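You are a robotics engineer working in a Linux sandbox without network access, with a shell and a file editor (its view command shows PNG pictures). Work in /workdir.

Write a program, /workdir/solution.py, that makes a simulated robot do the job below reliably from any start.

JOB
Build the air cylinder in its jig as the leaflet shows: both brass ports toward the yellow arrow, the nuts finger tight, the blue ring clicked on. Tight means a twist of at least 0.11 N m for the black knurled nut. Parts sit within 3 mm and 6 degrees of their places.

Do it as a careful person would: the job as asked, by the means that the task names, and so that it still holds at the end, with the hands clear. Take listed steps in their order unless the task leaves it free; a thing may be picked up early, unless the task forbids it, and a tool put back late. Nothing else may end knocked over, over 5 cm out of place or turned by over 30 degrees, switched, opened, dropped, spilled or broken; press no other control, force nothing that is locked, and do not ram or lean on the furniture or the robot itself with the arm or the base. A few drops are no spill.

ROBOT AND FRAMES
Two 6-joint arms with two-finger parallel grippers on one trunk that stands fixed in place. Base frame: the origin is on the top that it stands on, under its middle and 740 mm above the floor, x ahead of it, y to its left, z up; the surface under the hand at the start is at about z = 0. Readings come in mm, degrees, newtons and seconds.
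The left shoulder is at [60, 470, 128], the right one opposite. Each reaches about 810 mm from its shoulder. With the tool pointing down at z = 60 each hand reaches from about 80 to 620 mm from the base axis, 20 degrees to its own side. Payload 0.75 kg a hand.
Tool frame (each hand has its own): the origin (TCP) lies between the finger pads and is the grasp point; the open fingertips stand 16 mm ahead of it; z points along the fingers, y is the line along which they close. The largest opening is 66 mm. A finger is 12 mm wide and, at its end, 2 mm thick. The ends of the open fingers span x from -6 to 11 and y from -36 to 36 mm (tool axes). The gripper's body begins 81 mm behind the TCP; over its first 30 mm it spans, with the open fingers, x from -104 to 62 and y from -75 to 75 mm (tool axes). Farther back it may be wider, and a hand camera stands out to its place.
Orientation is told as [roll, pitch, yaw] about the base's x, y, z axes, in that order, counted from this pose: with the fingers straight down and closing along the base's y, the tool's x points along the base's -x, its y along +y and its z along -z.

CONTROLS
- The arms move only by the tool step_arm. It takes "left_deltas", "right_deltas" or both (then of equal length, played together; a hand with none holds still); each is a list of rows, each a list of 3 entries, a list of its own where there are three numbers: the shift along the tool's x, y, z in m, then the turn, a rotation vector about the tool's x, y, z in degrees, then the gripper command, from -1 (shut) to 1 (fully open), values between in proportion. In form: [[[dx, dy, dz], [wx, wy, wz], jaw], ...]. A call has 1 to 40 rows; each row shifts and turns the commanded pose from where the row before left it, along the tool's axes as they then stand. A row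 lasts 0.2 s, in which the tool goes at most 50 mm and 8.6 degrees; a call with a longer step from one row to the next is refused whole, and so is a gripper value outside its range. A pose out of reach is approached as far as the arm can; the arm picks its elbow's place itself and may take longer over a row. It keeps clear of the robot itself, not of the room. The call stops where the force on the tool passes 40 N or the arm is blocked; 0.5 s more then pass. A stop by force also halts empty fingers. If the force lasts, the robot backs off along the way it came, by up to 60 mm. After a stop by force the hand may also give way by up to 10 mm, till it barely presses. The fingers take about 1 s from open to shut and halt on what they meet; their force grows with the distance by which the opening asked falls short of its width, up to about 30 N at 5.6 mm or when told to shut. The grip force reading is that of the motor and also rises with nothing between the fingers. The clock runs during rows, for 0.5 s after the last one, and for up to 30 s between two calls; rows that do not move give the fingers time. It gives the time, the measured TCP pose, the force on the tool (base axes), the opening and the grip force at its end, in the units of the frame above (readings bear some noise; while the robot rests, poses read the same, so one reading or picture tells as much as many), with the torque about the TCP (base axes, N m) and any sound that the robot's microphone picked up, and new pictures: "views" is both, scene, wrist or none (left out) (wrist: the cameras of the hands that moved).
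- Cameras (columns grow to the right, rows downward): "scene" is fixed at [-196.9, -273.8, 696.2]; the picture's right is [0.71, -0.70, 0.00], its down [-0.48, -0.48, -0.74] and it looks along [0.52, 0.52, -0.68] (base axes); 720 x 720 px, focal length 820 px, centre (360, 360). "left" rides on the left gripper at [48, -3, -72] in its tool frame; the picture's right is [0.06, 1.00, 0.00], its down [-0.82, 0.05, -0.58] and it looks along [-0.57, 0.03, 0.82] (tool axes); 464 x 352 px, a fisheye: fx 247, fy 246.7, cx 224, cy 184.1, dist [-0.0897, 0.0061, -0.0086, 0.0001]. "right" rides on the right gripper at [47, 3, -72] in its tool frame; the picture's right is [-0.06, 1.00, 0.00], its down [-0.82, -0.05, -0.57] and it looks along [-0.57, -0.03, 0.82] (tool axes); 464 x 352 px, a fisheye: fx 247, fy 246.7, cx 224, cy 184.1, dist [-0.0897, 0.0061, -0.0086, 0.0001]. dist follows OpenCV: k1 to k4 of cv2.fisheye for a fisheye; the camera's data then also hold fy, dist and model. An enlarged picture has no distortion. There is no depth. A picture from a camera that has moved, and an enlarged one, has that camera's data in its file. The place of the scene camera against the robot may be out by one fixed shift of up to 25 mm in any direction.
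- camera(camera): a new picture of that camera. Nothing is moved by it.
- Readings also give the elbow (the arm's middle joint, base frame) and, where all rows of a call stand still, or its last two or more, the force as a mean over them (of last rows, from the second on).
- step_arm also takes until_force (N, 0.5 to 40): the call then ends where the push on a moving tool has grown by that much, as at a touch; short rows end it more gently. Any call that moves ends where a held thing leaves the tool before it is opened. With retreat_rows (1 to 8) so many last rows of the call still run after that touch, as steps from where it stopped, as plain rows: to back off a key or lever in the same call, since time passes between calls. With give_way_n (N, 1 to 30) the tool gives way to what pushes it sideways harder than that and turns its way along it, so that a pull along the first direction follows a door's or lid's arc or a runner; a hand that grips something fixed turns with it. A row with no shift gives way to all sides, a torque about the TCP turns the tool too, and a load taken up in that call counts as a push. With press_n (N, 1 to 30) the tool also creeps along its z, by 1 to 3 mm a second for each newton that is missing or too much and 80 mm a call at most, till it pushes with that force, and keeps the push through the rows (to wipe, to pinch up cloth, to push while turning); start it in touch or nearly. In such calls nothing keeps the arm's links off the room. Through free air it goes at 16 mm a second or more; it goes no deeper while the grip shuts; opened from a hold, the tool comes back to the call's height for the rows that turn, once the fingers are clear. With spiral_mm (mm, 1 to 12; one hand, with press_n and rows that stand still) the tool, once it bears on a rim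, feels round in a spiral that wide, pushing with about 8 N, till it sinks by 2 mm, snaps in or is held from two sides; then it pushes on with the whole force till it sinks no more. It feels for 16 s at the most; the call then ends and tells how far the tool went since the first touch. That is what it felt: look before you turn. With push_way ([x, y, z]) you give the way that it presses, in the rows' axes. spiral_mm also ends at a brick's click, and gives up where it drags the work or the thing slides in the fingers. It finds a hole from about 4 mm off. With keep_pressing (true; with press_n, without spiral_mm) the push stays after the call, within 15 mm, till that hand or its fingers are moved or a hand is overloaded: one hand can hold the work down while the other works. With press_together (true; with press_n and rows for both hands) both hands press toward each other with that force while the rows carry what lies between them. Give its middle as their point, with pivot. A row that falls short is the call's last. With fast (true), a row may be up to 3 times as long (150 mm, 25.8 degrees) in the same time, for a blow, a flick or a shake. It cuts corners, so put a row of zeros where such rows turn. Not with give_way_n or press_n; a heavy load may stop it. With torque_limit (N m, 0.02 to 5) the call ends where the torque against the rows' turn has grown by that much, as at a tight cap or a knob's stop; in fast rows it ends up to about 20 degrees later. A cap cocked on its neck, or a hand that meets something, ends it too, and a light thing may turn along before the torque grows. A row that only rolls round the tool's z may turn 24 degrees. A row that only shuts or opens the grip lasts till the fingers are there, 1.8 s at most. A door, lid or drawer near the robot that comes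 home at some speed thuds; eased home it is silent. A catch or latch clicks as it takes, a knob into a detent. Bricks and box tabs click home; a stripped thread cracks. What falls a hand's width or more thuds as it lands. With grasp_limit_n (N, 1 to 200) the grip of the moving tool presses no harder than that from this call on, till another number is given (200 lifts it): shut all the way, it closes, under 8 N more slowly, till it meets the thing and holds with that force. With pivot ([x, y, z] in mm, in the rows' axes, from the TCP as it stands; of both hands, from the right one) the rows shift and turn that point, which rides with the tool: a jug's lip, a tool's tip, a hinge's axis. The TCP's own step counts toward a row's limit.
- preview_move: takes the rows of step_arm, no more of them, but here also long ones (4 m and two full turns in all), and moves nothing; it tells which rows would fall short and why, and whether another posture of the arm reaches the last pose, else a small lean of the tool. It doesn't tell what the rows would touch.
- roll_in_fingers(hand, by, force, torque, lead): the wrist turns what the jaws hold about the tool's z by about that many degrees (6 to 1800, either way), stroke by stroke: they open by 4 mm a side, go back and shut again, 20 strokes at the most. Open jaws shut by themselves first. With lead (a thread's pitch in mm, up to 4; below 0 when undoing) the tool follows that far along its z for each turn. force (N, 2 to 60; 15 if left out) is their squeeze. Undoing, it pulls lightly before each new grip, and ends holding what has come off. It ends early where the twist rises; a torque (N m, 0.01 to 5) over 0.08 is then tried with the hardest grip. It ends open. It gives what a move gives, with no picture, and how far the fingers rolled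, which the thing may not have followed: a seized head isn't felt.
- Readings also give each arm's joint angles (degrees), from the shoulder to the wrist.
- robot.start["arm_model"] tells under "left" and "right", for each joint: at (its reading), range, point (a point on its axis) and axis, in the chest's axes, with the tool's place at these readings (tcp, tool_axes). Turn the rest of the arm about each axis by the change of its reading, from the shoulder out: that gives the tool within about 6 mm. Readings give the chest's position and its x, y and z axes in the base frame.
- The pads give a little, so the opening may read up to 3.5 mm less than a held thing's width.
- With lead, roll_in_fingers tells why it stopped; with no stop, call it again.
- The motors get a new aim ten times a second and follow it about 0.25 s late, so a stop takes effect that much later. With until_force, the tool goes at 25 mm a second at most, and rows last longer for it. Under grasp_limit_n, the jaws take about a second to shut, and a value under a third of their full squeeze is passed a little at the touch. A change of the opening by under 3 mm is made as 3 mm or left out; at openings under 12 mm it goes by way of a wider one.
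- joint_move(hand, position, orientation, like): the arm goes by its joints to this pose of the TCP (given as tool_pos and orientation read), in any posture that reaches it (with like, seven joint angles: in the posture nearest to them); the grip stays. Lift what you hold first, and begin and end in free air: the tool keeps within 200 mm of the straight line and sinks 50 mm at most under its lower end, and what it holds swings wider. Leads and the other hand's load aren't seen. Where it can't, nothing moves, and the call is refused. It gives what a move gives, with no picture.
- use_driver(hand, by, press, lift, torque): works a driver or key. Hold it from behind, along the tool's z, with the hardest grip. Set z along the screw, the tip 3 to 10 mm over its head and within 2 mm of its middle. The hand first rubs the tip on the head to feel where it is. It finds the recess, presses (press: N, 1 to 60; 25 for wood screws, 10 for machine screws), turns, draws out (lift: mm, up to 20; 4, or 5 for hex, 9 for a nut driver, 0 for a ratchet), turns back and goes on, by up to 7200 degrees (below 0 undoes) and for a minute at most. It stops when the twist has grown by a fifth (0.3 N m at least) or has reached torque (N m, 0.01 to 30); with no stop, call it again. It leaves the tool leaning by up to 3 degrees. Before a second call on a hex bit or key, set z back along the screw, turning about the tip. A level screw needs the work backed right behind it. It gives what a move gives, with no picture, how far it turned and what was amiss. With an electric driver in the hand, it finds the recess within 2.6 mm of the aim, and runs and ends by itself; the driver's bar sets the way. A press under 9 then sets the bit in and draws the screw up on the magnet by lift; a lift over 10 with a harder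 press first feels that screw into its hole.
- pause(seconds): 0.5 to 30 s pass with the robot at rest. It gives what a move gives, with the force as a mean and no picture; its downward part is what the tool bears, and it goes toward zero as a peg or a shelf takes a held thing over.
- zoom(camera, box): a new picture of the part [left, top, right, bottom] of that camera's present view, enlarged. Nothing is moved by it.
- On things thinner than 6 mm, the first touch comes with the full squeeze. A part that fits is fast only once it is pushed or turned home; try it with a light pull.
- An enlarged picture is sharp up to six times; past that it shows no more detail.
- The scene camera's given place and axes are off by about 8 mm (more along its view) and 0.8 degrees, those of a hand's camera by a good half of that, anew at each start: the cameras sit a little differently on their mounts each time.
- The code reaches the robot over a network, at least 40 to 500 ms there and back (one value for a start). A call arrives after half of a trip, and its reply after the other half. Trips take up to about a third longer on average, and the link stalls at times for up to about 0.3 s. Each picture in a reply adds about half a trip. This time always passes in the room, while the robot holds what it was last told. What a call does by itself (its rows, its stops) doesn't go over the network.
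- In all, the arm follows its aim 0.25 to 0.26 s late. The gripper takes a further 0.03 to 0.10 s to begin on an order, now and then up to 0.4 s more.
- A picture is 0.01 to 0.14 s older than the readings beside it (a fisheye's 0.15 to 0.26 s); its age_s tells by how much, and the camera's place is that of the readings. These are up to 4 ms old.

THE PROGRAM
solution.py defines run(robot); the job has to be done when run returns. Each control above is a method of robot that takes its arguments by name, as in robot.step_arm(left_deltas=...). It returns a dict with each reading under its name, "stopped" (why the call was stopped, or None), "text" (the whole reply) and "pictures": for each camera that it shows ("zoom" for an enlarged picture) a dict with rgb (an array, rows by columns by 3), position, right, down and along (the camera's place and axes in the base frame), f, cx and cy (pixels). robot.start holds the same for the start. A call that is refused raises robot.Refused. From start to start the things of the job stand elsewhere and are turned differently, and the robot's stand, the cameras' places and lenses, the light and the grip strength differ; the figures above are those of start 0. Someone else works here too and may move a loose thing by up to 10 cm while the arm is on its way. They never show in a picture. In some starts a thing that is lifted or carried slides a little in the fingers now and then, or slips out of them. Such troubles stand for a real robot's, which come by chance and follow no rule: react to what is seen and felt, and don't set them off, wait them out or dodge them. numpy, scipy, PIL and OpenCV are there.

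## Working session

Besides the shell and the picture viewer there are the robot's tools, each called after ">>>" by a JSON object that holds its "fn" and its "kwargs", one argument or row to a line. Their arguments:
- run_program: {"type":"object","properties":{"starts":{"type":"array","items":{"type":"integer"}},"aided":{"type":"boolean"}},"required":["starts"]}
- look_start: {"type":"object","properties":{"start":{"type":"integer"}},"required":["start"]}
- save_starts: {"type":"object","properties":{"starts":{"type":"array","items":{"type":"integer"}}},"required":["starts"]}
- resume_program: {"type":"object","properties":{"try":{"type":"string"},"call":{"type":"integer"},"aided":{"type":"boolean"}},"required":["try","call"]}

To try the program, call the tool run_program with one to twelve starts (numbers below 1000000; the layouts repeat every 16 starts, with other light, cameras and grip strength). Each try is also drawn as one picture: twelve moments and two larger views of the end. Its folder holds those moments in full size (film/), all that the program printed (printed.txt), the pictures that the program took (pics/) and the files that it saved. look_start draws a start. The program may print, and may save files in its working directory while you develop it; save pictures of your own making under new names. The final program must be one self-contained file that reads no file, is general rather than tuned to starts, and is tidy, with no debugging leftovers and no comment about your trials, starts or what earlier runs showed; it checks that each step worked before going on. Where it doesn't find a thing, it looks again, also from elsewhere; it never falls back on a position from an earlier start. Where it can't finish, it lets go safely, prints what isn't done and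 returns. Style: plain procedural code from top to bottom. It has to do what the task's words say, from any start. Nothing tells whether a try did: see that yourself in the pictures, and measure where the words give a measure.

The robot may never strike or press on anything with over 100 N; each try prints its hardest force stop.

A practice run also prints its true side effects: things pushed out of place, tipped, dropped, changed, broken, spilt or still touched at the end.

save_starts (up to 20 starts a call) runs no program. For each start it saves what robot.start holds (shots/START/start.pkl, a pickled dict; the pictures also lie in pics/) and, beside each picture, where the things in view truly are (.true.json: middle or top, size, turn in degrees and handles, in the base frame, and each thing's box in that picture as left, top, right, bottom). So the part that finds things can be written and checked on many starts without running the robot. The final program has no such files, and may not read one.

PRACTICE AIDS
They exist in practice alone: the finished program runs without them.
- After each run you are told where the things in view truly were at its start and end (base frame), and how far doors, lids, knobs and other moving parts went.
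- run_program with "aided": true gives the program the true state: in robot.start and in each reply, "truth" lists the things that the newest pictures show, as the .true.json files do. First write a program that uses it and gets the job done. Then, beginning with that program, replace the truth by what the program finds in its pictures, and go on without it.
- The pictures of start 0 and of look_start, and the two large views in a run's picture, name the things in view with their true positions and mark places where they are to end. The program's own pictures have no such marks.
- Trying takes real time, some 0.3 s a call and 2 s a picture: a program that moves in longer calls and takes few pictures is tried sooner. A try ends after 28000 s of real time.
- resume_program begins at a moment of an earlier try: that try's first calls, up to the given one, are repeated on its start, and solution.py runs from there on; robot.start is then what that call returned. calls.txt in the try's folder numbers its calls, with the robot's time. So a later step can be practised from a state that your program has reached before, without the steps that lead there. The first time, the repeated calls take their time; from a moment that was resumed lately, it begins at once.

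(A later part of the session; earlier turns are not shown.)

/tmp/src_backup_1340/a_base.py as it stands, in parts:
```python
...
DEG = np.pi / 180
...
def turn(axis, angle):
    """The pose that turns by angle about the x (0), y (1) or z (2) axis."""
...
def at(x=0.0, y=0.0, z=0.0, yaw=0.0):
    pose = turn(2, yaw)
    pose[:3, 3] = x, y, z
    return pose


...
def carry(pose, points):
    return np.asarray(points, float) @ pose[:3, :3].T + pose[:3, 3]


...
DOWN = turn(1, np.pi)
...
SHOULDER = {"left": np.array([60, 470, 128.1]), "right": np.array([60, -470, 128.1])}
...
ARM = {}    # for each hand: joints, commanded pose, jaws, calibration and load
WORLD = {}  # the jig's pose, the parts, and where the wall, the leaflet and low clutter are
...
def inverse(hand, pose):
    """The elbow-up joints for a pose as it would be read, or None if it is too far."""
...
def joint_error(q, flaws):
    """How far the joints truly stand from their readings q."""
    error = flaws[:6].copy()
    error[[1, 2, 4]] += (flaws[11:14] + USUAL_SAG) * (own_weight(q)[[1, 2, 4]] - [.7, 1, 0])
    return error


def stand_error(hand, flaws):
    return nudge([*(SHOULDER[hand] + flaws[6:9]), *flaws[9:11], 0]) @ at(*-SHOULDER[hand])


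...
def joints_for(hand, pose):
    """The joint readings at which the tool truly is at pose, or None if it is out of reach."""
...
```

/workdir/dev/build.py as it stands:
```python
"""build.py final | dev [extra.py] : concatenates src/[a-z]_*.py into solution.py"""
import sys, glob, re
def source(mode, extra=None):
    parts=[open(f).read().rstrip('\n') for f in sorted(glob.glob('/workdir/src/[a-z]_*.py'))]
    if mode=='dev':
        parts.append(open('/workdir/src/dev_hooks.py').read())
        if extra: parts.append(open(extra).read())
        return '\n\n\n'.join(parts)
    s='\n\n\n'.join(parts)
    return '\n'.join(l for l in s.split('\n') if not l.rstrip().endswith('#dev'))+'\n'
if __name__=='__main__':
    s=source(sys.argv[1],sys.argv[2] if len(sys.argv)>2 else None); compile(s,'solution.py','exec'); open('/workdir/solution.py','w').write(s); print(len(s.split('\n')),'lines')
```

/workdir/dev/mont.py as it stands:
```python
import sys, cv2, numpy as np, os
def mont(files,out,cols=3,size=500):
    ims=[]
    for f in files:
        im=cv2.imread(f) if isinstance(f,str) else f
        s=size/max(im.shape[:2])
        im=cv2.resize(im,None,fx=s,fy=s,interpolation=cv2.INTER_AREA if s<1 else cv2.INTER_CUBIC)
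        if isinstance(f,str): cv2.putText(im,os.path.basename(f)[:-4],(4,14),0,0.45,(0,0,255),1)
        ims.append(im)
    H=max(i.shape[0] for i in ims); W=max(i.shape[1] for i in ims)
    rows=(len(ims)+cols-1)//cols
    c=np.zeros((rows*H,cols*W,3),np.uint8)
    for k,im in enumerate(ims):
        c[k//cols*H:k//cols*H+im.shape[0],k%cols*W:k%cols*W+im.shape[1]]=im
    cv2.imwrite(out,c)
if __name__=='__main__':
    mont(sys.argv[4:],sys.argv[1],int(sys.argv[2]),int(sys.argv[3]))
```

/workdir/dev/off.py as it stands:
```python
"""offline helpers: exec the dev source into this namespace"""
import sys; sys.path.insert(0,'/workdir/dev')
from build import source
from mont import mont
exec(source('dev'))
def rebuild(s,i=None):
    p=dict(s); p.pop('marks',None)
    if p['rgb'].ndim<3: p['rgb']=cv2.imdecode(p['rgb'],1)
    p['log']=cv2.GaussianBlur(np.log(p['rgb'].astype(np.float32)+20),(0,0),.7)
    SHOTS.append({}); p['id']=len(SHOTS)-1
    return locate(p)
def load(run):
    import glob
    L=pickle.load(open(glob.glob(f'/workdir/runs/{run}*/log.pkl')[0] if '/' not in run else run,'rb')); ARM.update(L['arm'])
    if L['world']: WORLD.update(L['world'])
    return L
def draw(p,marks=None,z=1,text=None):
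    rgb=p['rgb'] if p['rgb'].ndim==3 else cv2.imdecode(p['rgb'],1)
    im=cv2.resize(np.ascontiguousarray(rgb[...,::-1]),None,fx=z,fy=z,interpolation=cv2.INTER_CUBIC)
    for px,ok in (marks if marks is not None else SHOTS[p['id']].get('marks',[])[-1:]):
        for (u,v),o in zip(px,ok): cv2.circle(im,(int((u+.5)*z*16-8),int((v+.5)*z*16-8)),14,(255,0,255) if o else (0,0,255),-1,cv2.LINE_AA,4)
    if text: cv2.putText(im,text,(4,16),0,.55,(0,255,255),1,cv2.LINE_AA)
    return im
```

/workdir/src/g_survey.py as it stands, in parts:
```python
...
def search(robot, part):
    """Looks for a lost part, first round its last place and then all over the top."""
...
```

>>> {"fn": "run_program", "kwargs": {
  "starts": [25],
  "aided": true
}}

```text
start 25: the program ran to its end; ended at 19 s after 8 calls; force stops 0; side effects: none; picture: runs/032_start25/film.png
truly, at the start (base frame, mm): tie-rod end cap middle [343.0, 59.0, 60.0], turned -5.0 degrees; cylinder barrel middle [415.0, -19.0, 32.0], turned 106.0 degrees; piston middle [347.0, 227.0, 62.0], turned -24.0 degrees; front cap middle [224.0, -91.0, 16.0], turned 104.0 degrees; black knurled nut middle [248.0, 140.0, 8.0], turned 124.0 degrees; black knurled nut middle [349.0, 343.0, 8.0], turned 41.0 degrees; black knurled nut middle [205.0, 206.0, 8.0], turned -65.0 degrees; black knurled nut middle [289.0, 354.0, 8.0], turned 18.0 degrees; blue wiper ring middle [184.0, 9.0, 5.0], turned 31.0 degrees; nut block middle [253.0, 280.0, 5.0], turned -90.0 degrees; leaflet middle [601.0, -37.0, 133.0], turned -97.0 degrees; brass knurled nut middle [278.0, -285.0, 14.0], turned 90.0 degrees; brass knurled nut middle [318.0, -285.0, 14.0], turned 90.0 degrees; brass knurled nut middle [238.0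, -285.0, 14.0], turned 90.0 degrees; nut block middle [278.0, -285.0, 5.0], turned -90.0 degrees; studded hub middle [257.0, -383.0, 25.0], turned -76.0 degrees
truly, at the end (base frame, mm): tie-rod end cap middle [343.0, 59.0, 60.0], turned -5.0 degrees; cylinder barrel middle [415.0, -19.0, 32.0], turned 106.0 degrees; piston middle [347.0, 227.0, 62.0], turned -24.0 degrees; front cap middle [224.0, -91.0, 16.0], turned 104.0 degrees; black knurled nut middle [248.0, 140.0, 8.0], turned 124.0 degrees; black knurled nut middle [349.0, 343.0, 8.0], turned 41.0 degrees; black knurled nut middle [205.0, 206.0, 8.0], turned -65.0 degrees; black knurled nut middle [289.0, 354.0, 8.0], turned 18.0 degrees; blue wiper ring middle [184.0, 9.0, 5.0], turned 31.0 degrees; studded hub middle [257.0, -383.0, 25.0], turned -76.0 degrees; brass knurled nut middle [278.0, -285.0, 14.0], turned 90.0 degrees; brass knurled nut middle [238.0, -285.0, 14.0], turned 90.0 degrees; brass knurled nut middle [318.0, -285.0, 14.0], turned 90.0 degrees; bushed flex ring middle [368.0, -395.0, 7.0], turned -65.0 degrees; nut block middle [278.0, -285.0, 5.0], turned -90.0 degrees; nut block middle [253.0, 280.0, 5.0], turned -90.0 degrees
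[[  0.     1.     0.02 329.86]
 [  1.     0.    -0.02 120.18]
 [ -0.02   0.02  -1.   241.13]
 [  0.     0.     0.     1.  ]]
12 12.0 [329.9, 20.8, 231.2] [-0.1, 0.0, -90.1] None ['left hand out of reach, approached as far as the arm can: row 4 (row 4: the arm is stretched; short by 20.0 mm and 0.0 degrees)']
2 13.0 [329.9, 20.8, 231.3] [-0.1, -0.1, -90.1] None []
4 14.6 [331.0, 136.8, 226.4] [-0.3, 0.1, -89.7] None []
14 16.6 [330.1, 138.1, 226.7] [0.1, 0.0, 134.3] None ['left hand out of reach, approached as far as the arm can: row 7 (row 7: joint 6 at its end (1 is at the shoulder); short by 1.0 mm and 4.0 degrees)']
2 17.5 [330.1, 138.2, 226.7] [0.1, 0.0, 134.1] None []
3 18.7 [329.8, 138.4, 226.7] [-0.1, -0.2, -166.9] None []
```

```bash
cd /workdir && n=$(grep -n "does not find its rod\|TROUBLE insert nut" runs/028_start20/log.txt | head -1 | cut -d: -f1); grep -n "plan nut\|TROUBLE" runs/028_start20/log.txt | cut -c1-160 | head -8; awk '/plan nut/{c++} c>=1' runs/028_start20/log.txt | sed -n 40,112p | cut -c1-170
```

```text
176:[486] plan nut left lean 0 yaw -45
180:[500] TROUBLE pick nut | the nut is not where it was | call 187
193:[519] plan nut left lean 0 yaw -45
230:[716] plan nut left lean 0 yaw -45
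267:[944] plan nut left lean 0 yaw -135
304:[1167] plan nut left lean 0 yaw -135
342:[1331] TROUBLE insert nut | the work cannot be made out | call 430
346:[1343] TROUBLE set down nut | the left hand was stopped in row 25 (left hand): the force on the tool passed its limit at 49 N (the readings are from after t
[595]    work 80 0.8 0.76 [ 0.68 -0.7   0.62] [-0.2 -0.1 -0.1]
[595]   fitted nut 80 0.61 [-0.23 -0.06  6.09] [ 0.  -0.1 -0. ] (225, 13, 136, -120, 0) (202, 35, 109, -90, 0)
[600]    settle left 0 [ 0.05 -0.03 -0.05] 0.1
[624]    work 81 0.74 0.73 [-0.48 -0.67 -0.71] [-0.1  0.1 -0.7]
[624]   fitted nut 81 0.84 [-0.01 -0.07  3.5 ] [ 0. -0.  0.] (226, 13, 134, 69, 0) (202, 35, 109, -90, 0)
[630]    settle left 1 [-0.79 -0.02 -1.56] 0.09
[653]    work 82 0.7 0.7 [-0.28 -0.24  0.11] [-0.1  0.  -0.5]
[653]   fitted nut 82 0.8 [0.06 0.23 2.52] [-0.1  0.   0. ] (226, 13, 133, -49, 0) (202, 34, 109, -90, 0)
[656]    settle left 0 [-0.53 -0.13 -1.41] 0.12
[679]    work 83 0.72 0.69 [ 0.01 -0.34  0.09] [-0.1 -0.1  0. ]
[679]   fitted nut 83 0.83 [0.07 0.28 0.92] [-0.1 -0.   0. ] (226, 13, 131, 126, 0) (202, 34, 109, -90, 0)
[688]    settle left 2 [0.1  0.86 1.19] 0.26
[711]    work 84 0.8 0.8 [0.14 0.17 0.09] [-0.1 -0.2  0. ]
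[711]   fitted nut 84 0.81 [ 0.05  0.29 -0.49] [-0.1  0.   0. ] (226, 13, 130, -19, 0) (202, 34, 109, -90, 0)
[716] SNAP fit_part4 call 247
[716] plan nut left lean 0 yaw -45
[718]    travel left [378. 286.  51.] top 201.0 room 23.7 routes 11
[729]    sight nut 85 0.89 [-1.1 -0.3  0.5] [-0. -0.  0.]
[738]    settle left 3 [-1.87  0.31 -2.12] 0.3
[741]    sight nut 86 0.93 [1.7 0.1 0.1] [ 0. -0. -0.]
[744]    settle left 1 [-0.47 -0.65  0.91] 0.31
[746] picked nut gap 14.6 in hand [0.6 0.  0.9] grip 30.2
[749]    travel left [189.  54. 165.] top 210.0 room 29.7 routes 12
[762]    in hand nut 87 0.91 0.72 [-1.11  0.02  0.69] [ 0.  -0.7 -0. ] gap 14.6
[762]    work 87 0.75 0.75 [ 0.05 -0.37  0.17] [ 0.2 -0.2  0.1]
[762]   held nut 136.0 [ 0.15 -0.88  0.47] [-0.9 -0.1 -0.2] Fz -0.1
[766]    in hand nut 88 0.82 0.72 [-0.13  0.02  0.29] [ 0. -0. -0.] gap 14.6
[766]    work 88 0.79 0.79 [ 0.12 -0.78  0.21] [-0.1 -0.1 -0.1]
[766]   held nut 124.0 [-0.97  0.75  1.41] [-0.2  0.3  0.1] Fz -0.4
[778]    settle left 4 [ 1.17  0.91 -0.94] 0.14
[780]    press 5 F [1.1, 0.3, 8.1] [ 1.82  2.06 -1.68]
[780]    in hand nut 89 0.85 0.85 [ 0.07 -0.03 -0.1 ] [-0.1  0.3  0. ] gap 14.6
[780]    work 89 0.8 0.8 [-0.05  0.19  0.09] [-0.  -0.   0.1]
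[780]   held nut 120.0 [ 5.03  5.1  -1.12] [ 0.7 -0.  -0.2] Fz 8.1
[800]    settle left 6 [ 0.51  0.5  -0.48] 0.15
[803]    press 5 F [-0.8, 0.6, 4.5] [-0.08  1.67 -2.55]
[803]   nut drop 2.05
[813]    work 90 0.79 0.78 [-0.6   0.61 -0.24] [ 0.2  0.  -0.3]
[813]   fitted nut 90 0.89 [0.   0.09 4.4 ] [-0.1 -0.   0. ] (181, 58, 136, 47, 0) (201, 35, 109, -91, 0)
[824]    settle left 2 [ 0.58 -1.01  0.04] 0.38
[846]    work 91 0.79 0.78 [-0.94 -0.39  0.42] [ 0.1 -0.3 -1.3]
[846]   fitted nut 91 0.69 [0.09 0.25 4.71] [-0.1  0.   0. ] (182, 58, 134, -65, 0) (201, 35, 109, -91, 0)
[850]    settle left 0 [ 0.44 -0.03  0.33] 0.26
[873]    work 92 0.82 0.82 [-0.08 -0.52 -0.55] [ 0.1 -0.   0.2]
[873]   fitted nut 92 0.72 [0.11 0.26 3.38] [-0.1  0.   0. ] (181, 57, 133, -170, 0) (201, 34, 109, -91, 0)
[884]    settle left 3 [ 0.31 -0.75 -0.39] 0.41
[907]    work 93 0.79 0.8 [-0.09  0.42  0.36] [ 0.1 -0.1 -0. ]
[907]   fitted nut 93 0.67 [0.08 0.18 2.16] [-0.1  0.1 -0. ] (181, 58, 132, 11, 0) (201, 35, 109, -91, 0)
[916]    settle left 2 [-0.3   0.27 -0.18] 0.11
[939]    work 94 0.81 0.81 [ 0.07 -0.38  0.03] [-0.   0.  -0.4]
[939]   fitted nut 94 0.59 [0.   0.27 0.35] [-0.1  0.  -0. ] (182, 58, 130, -144, 0) (201, 35, 109, -92, 0)
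[944] SNAP fit_part5 call 307
[944] plan nut left lean 0 yaw -135
[946]    travel left [330. 326.  51.] top 201.0 room 23.8 routes 11
[952]    sight nut 95 0.91 [-0.6 -0.1  0.6] [-0. -0. -0.]
[956]    settle left 1 [ 1.15 -0.55 -0.47] 0.22
[959]    sight nut 96 0.95 [ 0.  -0.1 -0.6] [-0. -0.  0.]
[962]    settle left 1 [ 0.06 -0.11  0.35] 0.2
[964] picked nut gap 14.8 in hand [0.1 0.  0.3] grip 29.7
[967]    travel left [185.  10. 164.] top 207.0 room 27.3 routes 12
[978]    in hand nut 97 0.7 0.7 [-0.32  0.03  0.83] [-0.1  3.2 -0. ] gap 14.8
[978]    work 97 0.66 0.66 [ 0.2  -0.01  0.34] [-0.4  0.2 -1.3]
[978]   held nut 136.0 [-0.62 -1.96 -3.16] [ 2.5 -2.5  1.5] Fz 0.4
[982]    in hand nut 98 0.69 0.67 [-0.16  0.02  0.34] [-0.   0.1 -0. ] gap 14.8
[982]    work 98 0.76 0.76 [ 0.06 -0.   -0.33] [-0.3  0.1 -0.1]
[982]   held nut 124.0 [-0.82  0.21 -2.78] [0.9 0.1 0.4] Fz -2.9
[994]    settle left 4 [-0.35 -0.13  1.3 ] 0.15
[997]    press 5 F [-0.3, -1.0, 6.1] [ 0.66  0.64 -2.38]
[997]    in hand nut 99 0.57 0.57 [-0.03  0.05  0.04] [ 0. -0.  0.] gap 14.8
[997]    work 99 0.76 0.76 [ 0.02 -0.13  0.34] [-0.1  0.2  0. ]
[997]   held nut 120.0 [ 3.75 -2.53 -2.35] [ 0.6 -0.2  0.1] Fz 6.1
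[1011]    settle left 4 [ 0.32 -0.76 -0.44] 0.1
[1014]    press 5 F [-0.4, -0.6, 9.2] [ 0.38  0.05 -2.74]
```

```bash
cd /workdir && cat > dev/t_prd.py <<'E'
import re,glob,numpy as np,collections
rows=collections.defaultdict(list)
for f in sorted(glob.glob('/workdir/runs/028_*/log.txt')):
    for l in open(f):
        m=re.search(r'fitted (\w+ ?\w*) (\d+) ([\d.]+) \[([^\]]*)\] \[([^\]]*)\] \((\d+), (-?\d+), (\d+)',l)
        if m:
            k=m[1].strip(); sh=float(m[3]); v=np.array(m[4].split(),float); z=int(m[8])
            base={'nut':130,'ring':130,'end cap':70,'barrel':66,'piston':101,'front cap':109}[k]
            rows[k].append((sh,*v,z-base,int(f.split('start')[1].split('/')[0]),int(m[2])))
for k,r in rows.items():
    r=np.array(r); e=r[:,3]-r[:,4]
    print(k,len(r),'share',np.percentile(r[:,0],[0,5,25,50]).round(2),'z err',np.percentile(e,[0,5,25,50,75,95,100]).round(1),'lat',np.percentile(np.hypot(r[:,1],r[:,2]),[50,95,100]).round(1))
r=np.array(rows['nut']); print(r[r[:,0]<.66][:,[5,6,0,3,4]])
E
python3 dev/t_prd.py
```

```text
end cap 11 share [0.76 0.77 0.87 0.88] z err [-0.1  0.1  0.4  0.5  0.7  0.8  0.8] lat [0.5 0.6 0.6]
barrel 11 share [0.64 0.68 0.72 0.74] z err [-0.3 -0.2 -0.   0.   0.2  0.3  0.5] lat [0.5 0.5 0.6]
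piston 11 share [0.45 0.58 0.76 0.83] z err [-1.7 -1.1 -0.3  0.2  1.   2.4  3.5] lat [0.6 0.9 0.9]
front cap 10 share [0.87 0.87 0.88 0.9 ] z err [-1.  -0.9 -0.7 -0.6 -0.4 -0.3 -0.3] lat [0.4 0.7 0.8]
nut 269 share [0.08 0.63 0.78 0.84] z err [-2.  -1.4 -0.7 -0.2  0.2  0.8  5.3] lat [0.1 0.3 0.4]
ring 23 share [0.55 0.8  0.86 0.9 ] z err [-0.3 -0.2  1.   1.1  1.8  2.7  2.9] lat [0.3 0.3 0.3]
[[ 1.70e+01  1.15e+02  8.00e-02  5.32e+00  0.00e+00]
 [ 1.70e+01  1.33e+02  5.80e-01  3.94e+00  3.00e+00]
 [ 1.70e+01  1.34e+02  6.40e-01  2.84e+00  2.00e+00]
 [ 1.70e+01  1.56e+02  6.50e-01 -3.00e-01  0.00e+00]
 [ 1.80e+01  1.07e+02  6.40e-01  6.60e-01  0.00e+00]
 [ 2.00e+01  8.00e+01  6.10e-01  6.09e+00  6.00e+00]
 [ 2.00e+01  9.40e+01  5.90e-01  3.50e-01  0.00e+00]
 [ 2.10e+01  8.50e+01  6.20e-01  4.55e+00  4.00e+00]
 [ 2.20e+01  7.80e+01  6.40e-01  5.37e+00  4.00e+00]
 [ 2.20e+01  7.90e+01  5.90e-01  4.03e+00  3.00e+00]
 [ 2.20e+01  8.00e+01  6.10e-01  2.68e+00  2.00e+00]
 [ 2.20e+01  8.80e+01  3.20e-01  6.48e+00  6.00e+00]
 [ 2.30e+01  7.80e+01  4.10e-01  4.91e+00  4.00e+00]
 [ 2.50e+01  9.30e+01  6.00e-01  1.99e+00  2.00e+00]
 [ 2.60e+01  9.60e+01  6.40e-01  1.63e+00  2.00e+00]
 [ 2.90e+01  7.70e+01  5.80e-01  4.31e+00  4.00e+00]
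 [ 2.90e+01  8.00e+01  6.10e-01 -4.90e-01  0.00e+00]
 [ 2.90e+01  1.12e+02  6.20e-01  4.30e-01  0.00e+00]
 [ 3.50e+01  9.30e+01  4.50e-01 -5.60e-01  0.00e+00]]
```

```bash
cd /workdir && sed -n 304,344p runs/028_start20/log.txt | cut -c1-200; grep -h -B1 "held nut 120.0" runs/028_*/log.txt | grep "held nut" | sed 's/.*120.0 //' | cut -d']' -f1 | tr -d '[' | awk '{printf "%.1f/%.1f  ", sqrt($1*$1+$2*$2), $3} END {print ""}'
```

```text
[1167] plan nut left lean 0 yaw -135
[1169]    travel left [347. 286.  51.] top 201.0 room 23.8 routes 11
[1177]    sight nut 105 0.86 [-0.9  0.1  0.8] [0. 0. 0.]
[1183]    settle left 2 [-0.64  0.03 -1.21] 0.12
[1186]    sight nut 106 0.93 [ 0.3 -0.2 -0.8] [-0. -0.  0.]
[1190]    settle left 1 [-0.5  -0.13  0.44] 0.11
[1191] picked nut gap 14.8 in hand [-0.4  0.   0.4] grip 30.0
[1195]    travel left [229.  54. 164.] top 211.0 room 31.3 routes 12
[1206]    in hand nut 107 0.79 0.71 [0.82 0.04 0.98] [-0.1  3.2  0. ] gap 14.8
[1206]    work 107 0.81 0.8 [-0.68 -1.24  0.61] [ 0.2 -0.2 -0.1]
[1206]   held nut 136.0 [0.56 1.99 2.  ] [ 1.6 -2.1 -0.2] Fz 0.9
[1210]    in hand nut 108 0.81 0.84 [0.03 0.02 0.04] [-0.2  0.2  0. ] gap 14.8
[1210]    work 108 0.83 0.83 [ 0.04  0.37 -0.06] [0.  0.1 0. ]
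[1210]   held nut 124.0 [-2.12 -0.03  0.58] [-0.3 -0.2  0.1] Fz 0.7
[1222]    settle left 4 [ 0.05  0.48 -0.15] 0.26
[1225]    press 5 F [0.6, 1.3, 5.8] [ 0.34  1.58 -2.92]
[1225]    in hand nut 109 0.83 0.75 [ 0.14 -0.07 -0.03] [-0.   0.3  0. ] gap 14.8
[1225]    work 109 0.78 0.78 [ 0.04 -0.12 -0.26] [-0.1  0.  -0.1]
[1225]   held nut 120.0 [ 3.5  -1.29 -2.11] [ 0.9 -0.5 -0. ] Fz 5.8
[1247]    settle left 6 [-1.25 -0.08 -0.2 ] 0.16
[1250]    press 5 F [0.5, -4.9, -0.3] [ 1.5   1.69 -1.1 ]
[1250]   nut drop 0.6
[1271]    settle left 6 [-0.47  0.58 -0.74] 0.47
[1274]    press 5 F [-1.7, -0.9, 2.8] [2.16 1.93 0.48]
[1274]   nut drop -0.98
[1289]    settle left 5 [-0.48 -0.75  0.87] 0.14
[1292]    press 5 F [-0.6, 1.4, 7.8] [1.83 0.94 2.23]
[1292]   nut drop -2.73
[1298]    in hand nut 110 0.73 0.76 [0.46 0.07 3.12] [ 0.   3.8 -0. ] gap 14.8
[1298]    work 110 0.59 0.63 [ 0.4  -0.59  0.71] [ 0.4 -0.2  0.3]
[1298]   held nut 124.0 [ 0.06 -0.21 -3.16] [ 2.3 -2.5 -0.6] Fz -10.6
[1309]    settle left 3 [-1.95 -0.22 -0.4 ] 0.1
[1309]    in hand nut 111 0.76 0.76 [0.32 0.07 1.36] [-0.1  4.   0. ] gap 14.8
[1309]    work 111 0.47 0.62 [-1.28 -0.44  3.42] [ 0.5 -0.5 -0.2]
[1309]   held nut 124.0 [-0.58  0.36 -5.6 ] [ 2.3 -2.3  0.1] Fz -8.7
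[1331]    settle left 6 [1.29 0.78 4.02] 0.85
[1331]    in hand nut 112 0.74 0.76 [1.53 0.1  0.54] [-0.1  6.8  0. ] gap 14.8
[1331]    work 112 0.25 0.26 [ 0.03 -0.93  0.11] [-0.1 -0.1  0.4]
[1331] TROUBLE insert nut | the work cannot be made out | call 430
[1331]    TRUTH [('cap', 211, 45, 78, -91, 12), ('barrel', 214, 45, 74, -44, 12), ('piston', 209, 40, 108, -63, 12), ('cap', 206, 39, 116, -91, 12), ('nut', 225, 56, 149, 75, 12), ('nut', 182, 58, 137
[1337]    travel left [351.  60.  48.] top 213.0 room 28.2 routes 12
5.9/-2.4  4.4/-1.3  5.1/-2.4  4.3/-1.4  7.8/-3.3  5.7/-2.0  5.7/-1.2  5.5/-2.7  4.8/-2.7  5.0/-1.8  7.2/-1.1  4.5/-2.4  3.7/-2.1  6.4/-1.9  4.5/-1.2  5.4/-2.2  3.4/-1.6  3.8/-2.1  4.4/-2.6  5.7/-2.1  4.3/-2.3  5.2/-1.9  4.7/-1.7  5.9/-1.8  5.4/-2.0  4.5/-0.9  4.6/-2.0  4.5/-2.1  4.8/-2.2  4.7/-2.6  5.5/-1.4  4.4/-0.8  6.2/-1.2  2.1/7.2  1.3/5.6  2.8/5.9  3.3/6.9  2.0/6.4  1.4/6.6  1.1/6.4  1.9/6.8  1.7/7.0  2.0/6.9  3.3/4.3  4.1/3.1  
```

```bash
cd /workdir && grep -l "left the tool\|thud\|left the fingers" runs/*/log.txt runs/*/printed.txt | tr '\n' ' '; echo; grep -c "picked" runs/02[3-8]*/log.txt | tr '\n' ' '; echo; for f in runs/02[3-8]*/log.txt; do awk -v f=$f '/picked/{p=1} /in hand .*gap/ && !/picked/{ if(p){s=$0; gsub(/[\[\]]/," ",s); n=split(s,a," "); x=a[n-7]; z=a[n-5]; r=a[n-3]; if (x*x+z*z>9 || r*r>25) print f, $0}; p=0}' $f; done | cut -c1-170; grep -h "not where it was" runs/02[3-8]*/log.txt | cut -c1-100; grep -l "not where it was" runs/02[3-8]*/log.txt
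```

```text
runs/023_start12/log.txt runs/023_start5/log.txt runs/028_start35/log.txt runs/023_start12/printed.txt runs/023_start5/printed.txt runs/028_start35/printed.txt 
runs/023_start0/log.txt:5 runs/023_start1/log.txt:9 runs/023_start10/log.txt:5 runs/023_start11/log.txt:4 runs/023_start12/log.txt:7 runs/023_start13/log.txt:5 runs/023_start3/log.txt:0 runs/023_start5/log.txt:2 runs/023_start6/log.txt:4 runs/023_start7/log.txt:0 runs/023_start8/log.txt:10 runs/023_start9/log.txt:6 runs/024_start11/log.txt:0 runs/024_start12/log.txt:0 runs/024_start3/log.txt:0 runs/024_start5/log.txt:0 runs/024_start9/log.txt:0 runs/026_start3/log.txt:0 runs/026_start9/log.txt:0 runs/027_start11/log.txt:2 runs/028_start17/log.txt:12 runs/028_start18/log.txt:9 runs/028_start20/log.txt:8 runs/028_start21/log.txt:9 runs/028_start22/log.txt:7 runs/028_start23/log.txt:6 runs/028_start25/log.txt:12 runs/028_start26/log.txt:9 runs/028_start29/log.txt:9 runs/028_start30/log.txt:0 runs/028_start31/log.txt:4 runs/028_start35/log.txt:10 
runs/028_start29/log.txt [1879]    in hand ring 134 0.93 0.95 [0.12 0.04 3.85] [ 0.1  0.3 -0. ] gap 25.0
[730] TROUBLE pick nut | the nut is not where it was | call 265
[763] TROUBLE pick nut | the nut is not where it was | call 283
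[800] TROUBLE pick nut | the nut is not where it was | call 302
[833] TROUBLE pick nut | the nut is not where it was | call 320
[866] TROUBLE pick nut | the nut is not where it was | call 338
[900] TROUBLE pick nut | the nut is not where it was | call 356
[936] TROUBLE pick nut | the nut is not where it was | call 375
[559] TROUBLE pick nut | the nut is not where it was | call 219
[601] TROUBLE pick nut | the nut is not where it was | call 240
[635] TROUBLE pick nut | the nut is not where it was | call 258
[671] TROUBLE pick nut | the nut is not where it was | call 277
[702] TROUBLE pick nut | the nut is not where it was | call 294
[736] TROUBLE pick nut | the nut is not where it was | call 312
[774] TROUBLE pick nut | the nut is not where it was | call 331
[467] TROUBLE pick nut | the nut is not where it was | call 184
[502] TROUBLE pick nut | the nut is not where it was | call 202
[536] TROUBLE pick nut | the nut is not where it was | call 220
[572] TROUBLE pick nut | the nut is not where it was | call 238
[606] TROUBLE pick nut | the nut is not where it was | call 256
[641] TROUBLE pick nut | the nut is not where it was | call 274
[675] TROUBLE pick nut | the nut is not where it was | call 292
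[802] TROUBLE pick nut | the nut is not where it was | call 296
[836] TROUBLE pick nut | the nut is not where it was | call 314
[868] TROUBLE pick nut | the nut is not where it was | call 332
[900] TROUBLE pick nut | the nut is not where it was | call 350
[933] TROUBLE pick nut | the nut is not where it was | call 368
[967] TROUBLE pick nut | the nut is not where it was | call 387
[1000] TROUBLE pick nut | the nut is not where it was | call 405
[603] TROUBLE pick nut | the nut is not where it was | call 231
[638] TROUBLE pick nut | the nut is not where it was | call 249
[679] TROUBLE pick nut | the nut is not where it was | call 269
[714] TROUBLE pick nut | the nut is not where it was | call 287
[753] TROUBLE pick nut | the nut is not where it was | call 306
[787] TROUBLE pick nut | the nut is not where it was | call 324
[822] TROUBLE pick nut | the nut is not where it was | call 342
[166] TROUBLE pick nut | the nut is not where it was | call 68
[463] TROUBLE pick nut | the nut is not where it was | call 198
[493] TROUBLE pick nut | the nut is not where it was | call 216
[521] TROUBLE pick nut | the nut is not where it was | call 233
[558] TROUBLE pick nut | the nut is not where it was | call 254
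[585] TROUBLE pick nut | the nut is not where it was | call 271
[617] TROUBLE pick nut | the nut is not where it was | call 290
[650] TROUBLE pick nut | the nut is not where it was | call 309
[167] TROUBLE pick nut | the nut is not where it was | call 71
[196] TROUBLE pick nut | the nut is not where it was | call 86
[230] TROUBLE pick nut | the nut is not where it was | call 104
[265] TROUBLE pick nut | the nut is not where it was | call 122
[300] TROUBLE pick nut | the nut is not where it was | call 140
[330] TROUBLE pick nut | the nut is not where it was | call 155
[367] TROUBLE pick nut | the nut is not where it was | call 174
[570] TROUBLE pick nut | the nut is not where it was | call 247
[601] TROUBLE pick nut | the nut is not where it was | call 266
[630] TROUBLE pick nut | the nut is not where it was | call 284
[659] TROUBLE pick nut | the nut is not where it was | call 302
[692] TROUBLE pick nut | the nut is not where it was | call 322
[722] TROUBLE pick nut | the nut is not where it was | call 340
[753] TROUBLE pick nut | the nut is not where it was | call 359
[500] TROUBLE pick nut | the nut is not where it was | call 187
[1625] TROUBLE pick ring | the ring is not where it was | call 634
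runs/023_start0/log.txt
runs/023_start10/log.txt
runs/023_start11/log.txt
runs/023_start12/log.txt
runs/023_start13/log.txt
runs/023_start5/log.txt
runs/023_start6/log.txt
runs/023_start7/log.txt
runs/023_start9/log.txt
runs/028_start20/log.txt
runs/028_start25/log.txt
```

```bash
cd /workdir && for s in 12 5; do grep -m2 -B4 -A3 "left the tool\|thud\|left the fingers" runs/023_start$s/log.txt | cut -c1-360; echo ======; done
```

```text
[175]    sight end cap 42 0.92 [ 0.1 -0.4 -0.6] [0.3 0.1 0. ]
[181]    settle left 2 [-0.19  0.96  0.44] 0.36
[182] picked end cap gap 49.0 in hand [0.7 0.  0.5] grip 33.2
[185]    travel left [227.  35. 105.] top 123.0 room 34.5
[189]    call left {} F [-0.6, -0.4, -0.1] gap 0.0 [279.4 115.6 120.8] left joints allow a turn about the tool's z of: [70.0, -270.0] | stopped in row 12 (left hand): the held thing left the tool; the commanded pose is now the measured one
[189] TROUBLE insert end cap | the left hand was stopped in row 12 (left hand): the held thing left the tool; the commanded pose is now the measured one | call 76
[189]    TRUTH [('cap', 288, 129, 60, 91, 0), ('barrel', 368, -19, 32, 115, 0), ('piston', 84, 77, 62, 102, 0), ('cap', 427, 88, 16, 72, 0), ('nut', 346, 45, 8, -144, 0), ('nut', 305, -66, 8, 44, 0), ('nut', 180, 266, 8, -38, 0), ('nut', 185, 205, 8, 11, 0), ('ring', 192, -166, 5, 44, 0)]
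[197]    travel left [262.  38. 250.] top 192.0 room 104.5
[202]    travel left [263. 168. 250.] top 249.0 room 157.9
======
[343]   held end cap 0 [ 1.39 -8.67  6.82] [-2.1 -0.6  0.3] Fz 6.2
[343] TROUBLE insert end cap | the end cap is caught on its way down | call 143
[343]    TRUTH [('cap', 252, 29, 76, -90, 2), ('barrel', 426, 3, 32, 33, 0), ('piston', 245, -69, 62, 10, 0), ('cap', 347, -116, 16, -36, 0), ('nut', 319, 112, 8, 29, 0), ('nut', 445, 216, 8, 88, 0), ('nut', 133, 258, 8, -80, 0), ('nut', 362, 64, 8, 95, 0), ('ring', 391, -199, 5, -93, 0)]
[347]    travel left [91. 89. 95.] top 116.0 room 28.3
[350]    call left {} F [1.1, -1.1, 0.0] gap 0.0 [215.8  35.2 118.7] left joints allow a turn about the tool's z of: [240.0, -100.0] | stopped in row 5 (left hand): the held thing left the tool; the commanded pose is now the measured one
[350] TROUBLE set down end cap | the left hand was stopped in row 5 (left hand): the held thing left the tool; the commanded pose is now the measured one | call 147
[350]    TRUTH [('cap', 301, 80, 39, -61, 103), ('barrel', 426, 3, 32, 33, 0), ('piston', 245, -69, 62, 10, 0), ('cap', 347, -116, 16, -36, 0), ('nut', 313, 138, 8, 54, 0), ('nut', 445, 216, 8, 88, 0), ('nut', 133, 258, 8, -80, 0), ('nut', 368, 69, 8, 57, 0), ('ring', 391, -199, 5, -93, 0)]
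[357]    travel left [222.   4. 244.] top 185.0 room 68.7
[363]    travel left [236.  93. 250.] top 250.0 room 110.8
======
```

```bash
cd /workdir && grep -h "found" runs/028_start22/log.txt | cut -c1-330 | head -4; grep "hunt nut" runs/028_start22/log.txt | head -8; export OMP_NUM_THREADS=1; cat > dev/t_w.py <<'E'
exec(open('/workdir/dev/off.py').read())
import glob
L=load('/workdir/runs/028_start22/log.pkl')
WORLD['wall']=1e4
q=joints_for('left',at(168.7,355.6,140,-136*DEG)@DOWN); f=ARM['left']['flaws']
qq=inverse('left',at(168.7,355.6,140,-136*DEG)@DOWN)
b=q+joint_error(q,f); e=stand_error('left',f)@at(*SHOULDER['left'],b[0])@turn(1,b[1])
print(f[6:9],carry(e,[0,0,300]),WORLD['jig'][:2,3], (joint_error(q,f)/DEG).round(1))
for r in sorted(glob.glob('/workdir/runs/028_*/log.pkl')):
    L=load(r)
    if WORLD['jig'] is not None: print(r.split('/')[-2], WORLD['jig'][:2,3].round(), round(WORLD['wall']-WORLD['jig'][1,3]), ARM['left']['flaws'][6:9].round(), (ARM['left']['flaws'][:2]/DEG).round(1))
E
python3 dev/t_w.py
```

```text
[128] found [('end cap', 379, 29, True), ('barrel', 361, -142, True), ('piston', 256, 124, True), ('front cap', 107, 67, True), ('ring', 125, -50, True), ('nut', 549, 221, True), ('nut', 105, 221, True), ('nut', 146, 350, True), ('nut', 369, 257, True)] lost []
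[867] found [] lost ['nut']
[902] found [] lost ['nut']
[928] found [] lost ['nut']
[128]    hunt nut [549. 222.] merit 0.55 share [0.92 0.96]
[128]    hunt nut [147. 351.] merit 0.5 share [0.92 0.94]
[128]    hunt nut [105. 222.] merit 0.49 share [0.96 0.94]
[128]    hunt nut [ 312. -294.] merit 0.46 share [0. 0.]
[128]    hunt nut [ 231. -291.] merit 0.45 share [0. 0.]
[128]    hunt nut [369. 258.] merit 0.41 share [0.96 0.  ]
[128]    hunt nut [ 273. -294.] merit 0.37 share [0. 0.]
[128]    hunt nut [279. 294.] merit 0.26 share [0. 0.]
[4.46799798 1.13413471 1.06126735] [-63.28280878 604.68342148 365.47529439] [252.72711902  27.8837529 ] [ 1.2  0.7 -0.5 -6.3  0.2 -0.6]
028_start17 [256. -16.] 579 [2. 0. 2.] [ 0.6 -0.1]
028_start18 [261.  81.] 600 [2. 1. 1.] [ 0.8 -0.6]
028_start20 [208.  34.] 575 [-1. -2.  2.] [-0.4 -0.4]
028_start21 [253.  37.] 561 [ 1. -2.  2.] [-0.  -0.4]
028_start22 [253.  28.] 596 [4. 1. 1.] [1.2 0.5]
028_start23 [247.  36.] 552 [2. 0. 3.] [ 0.7 -0.2]
028_start25 [255.  32.] 576 [ 4. -1.  2.] [ 0.5 -0.2]
028_start26 [203.  31.] 597 [-1.  0.  2.] [ 0.4 -0.5]
028_start29 [254.  31.] 587 [-0.  2.  3.] [ 0.4 -0. ]
028_start31 [253.  36.] 577 [-3.  2.  0.] [ 0.4 -0.5]
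028_start35 [196.  37.] 558 [-3. -2.  0.] [-1.1 -0.5]
```

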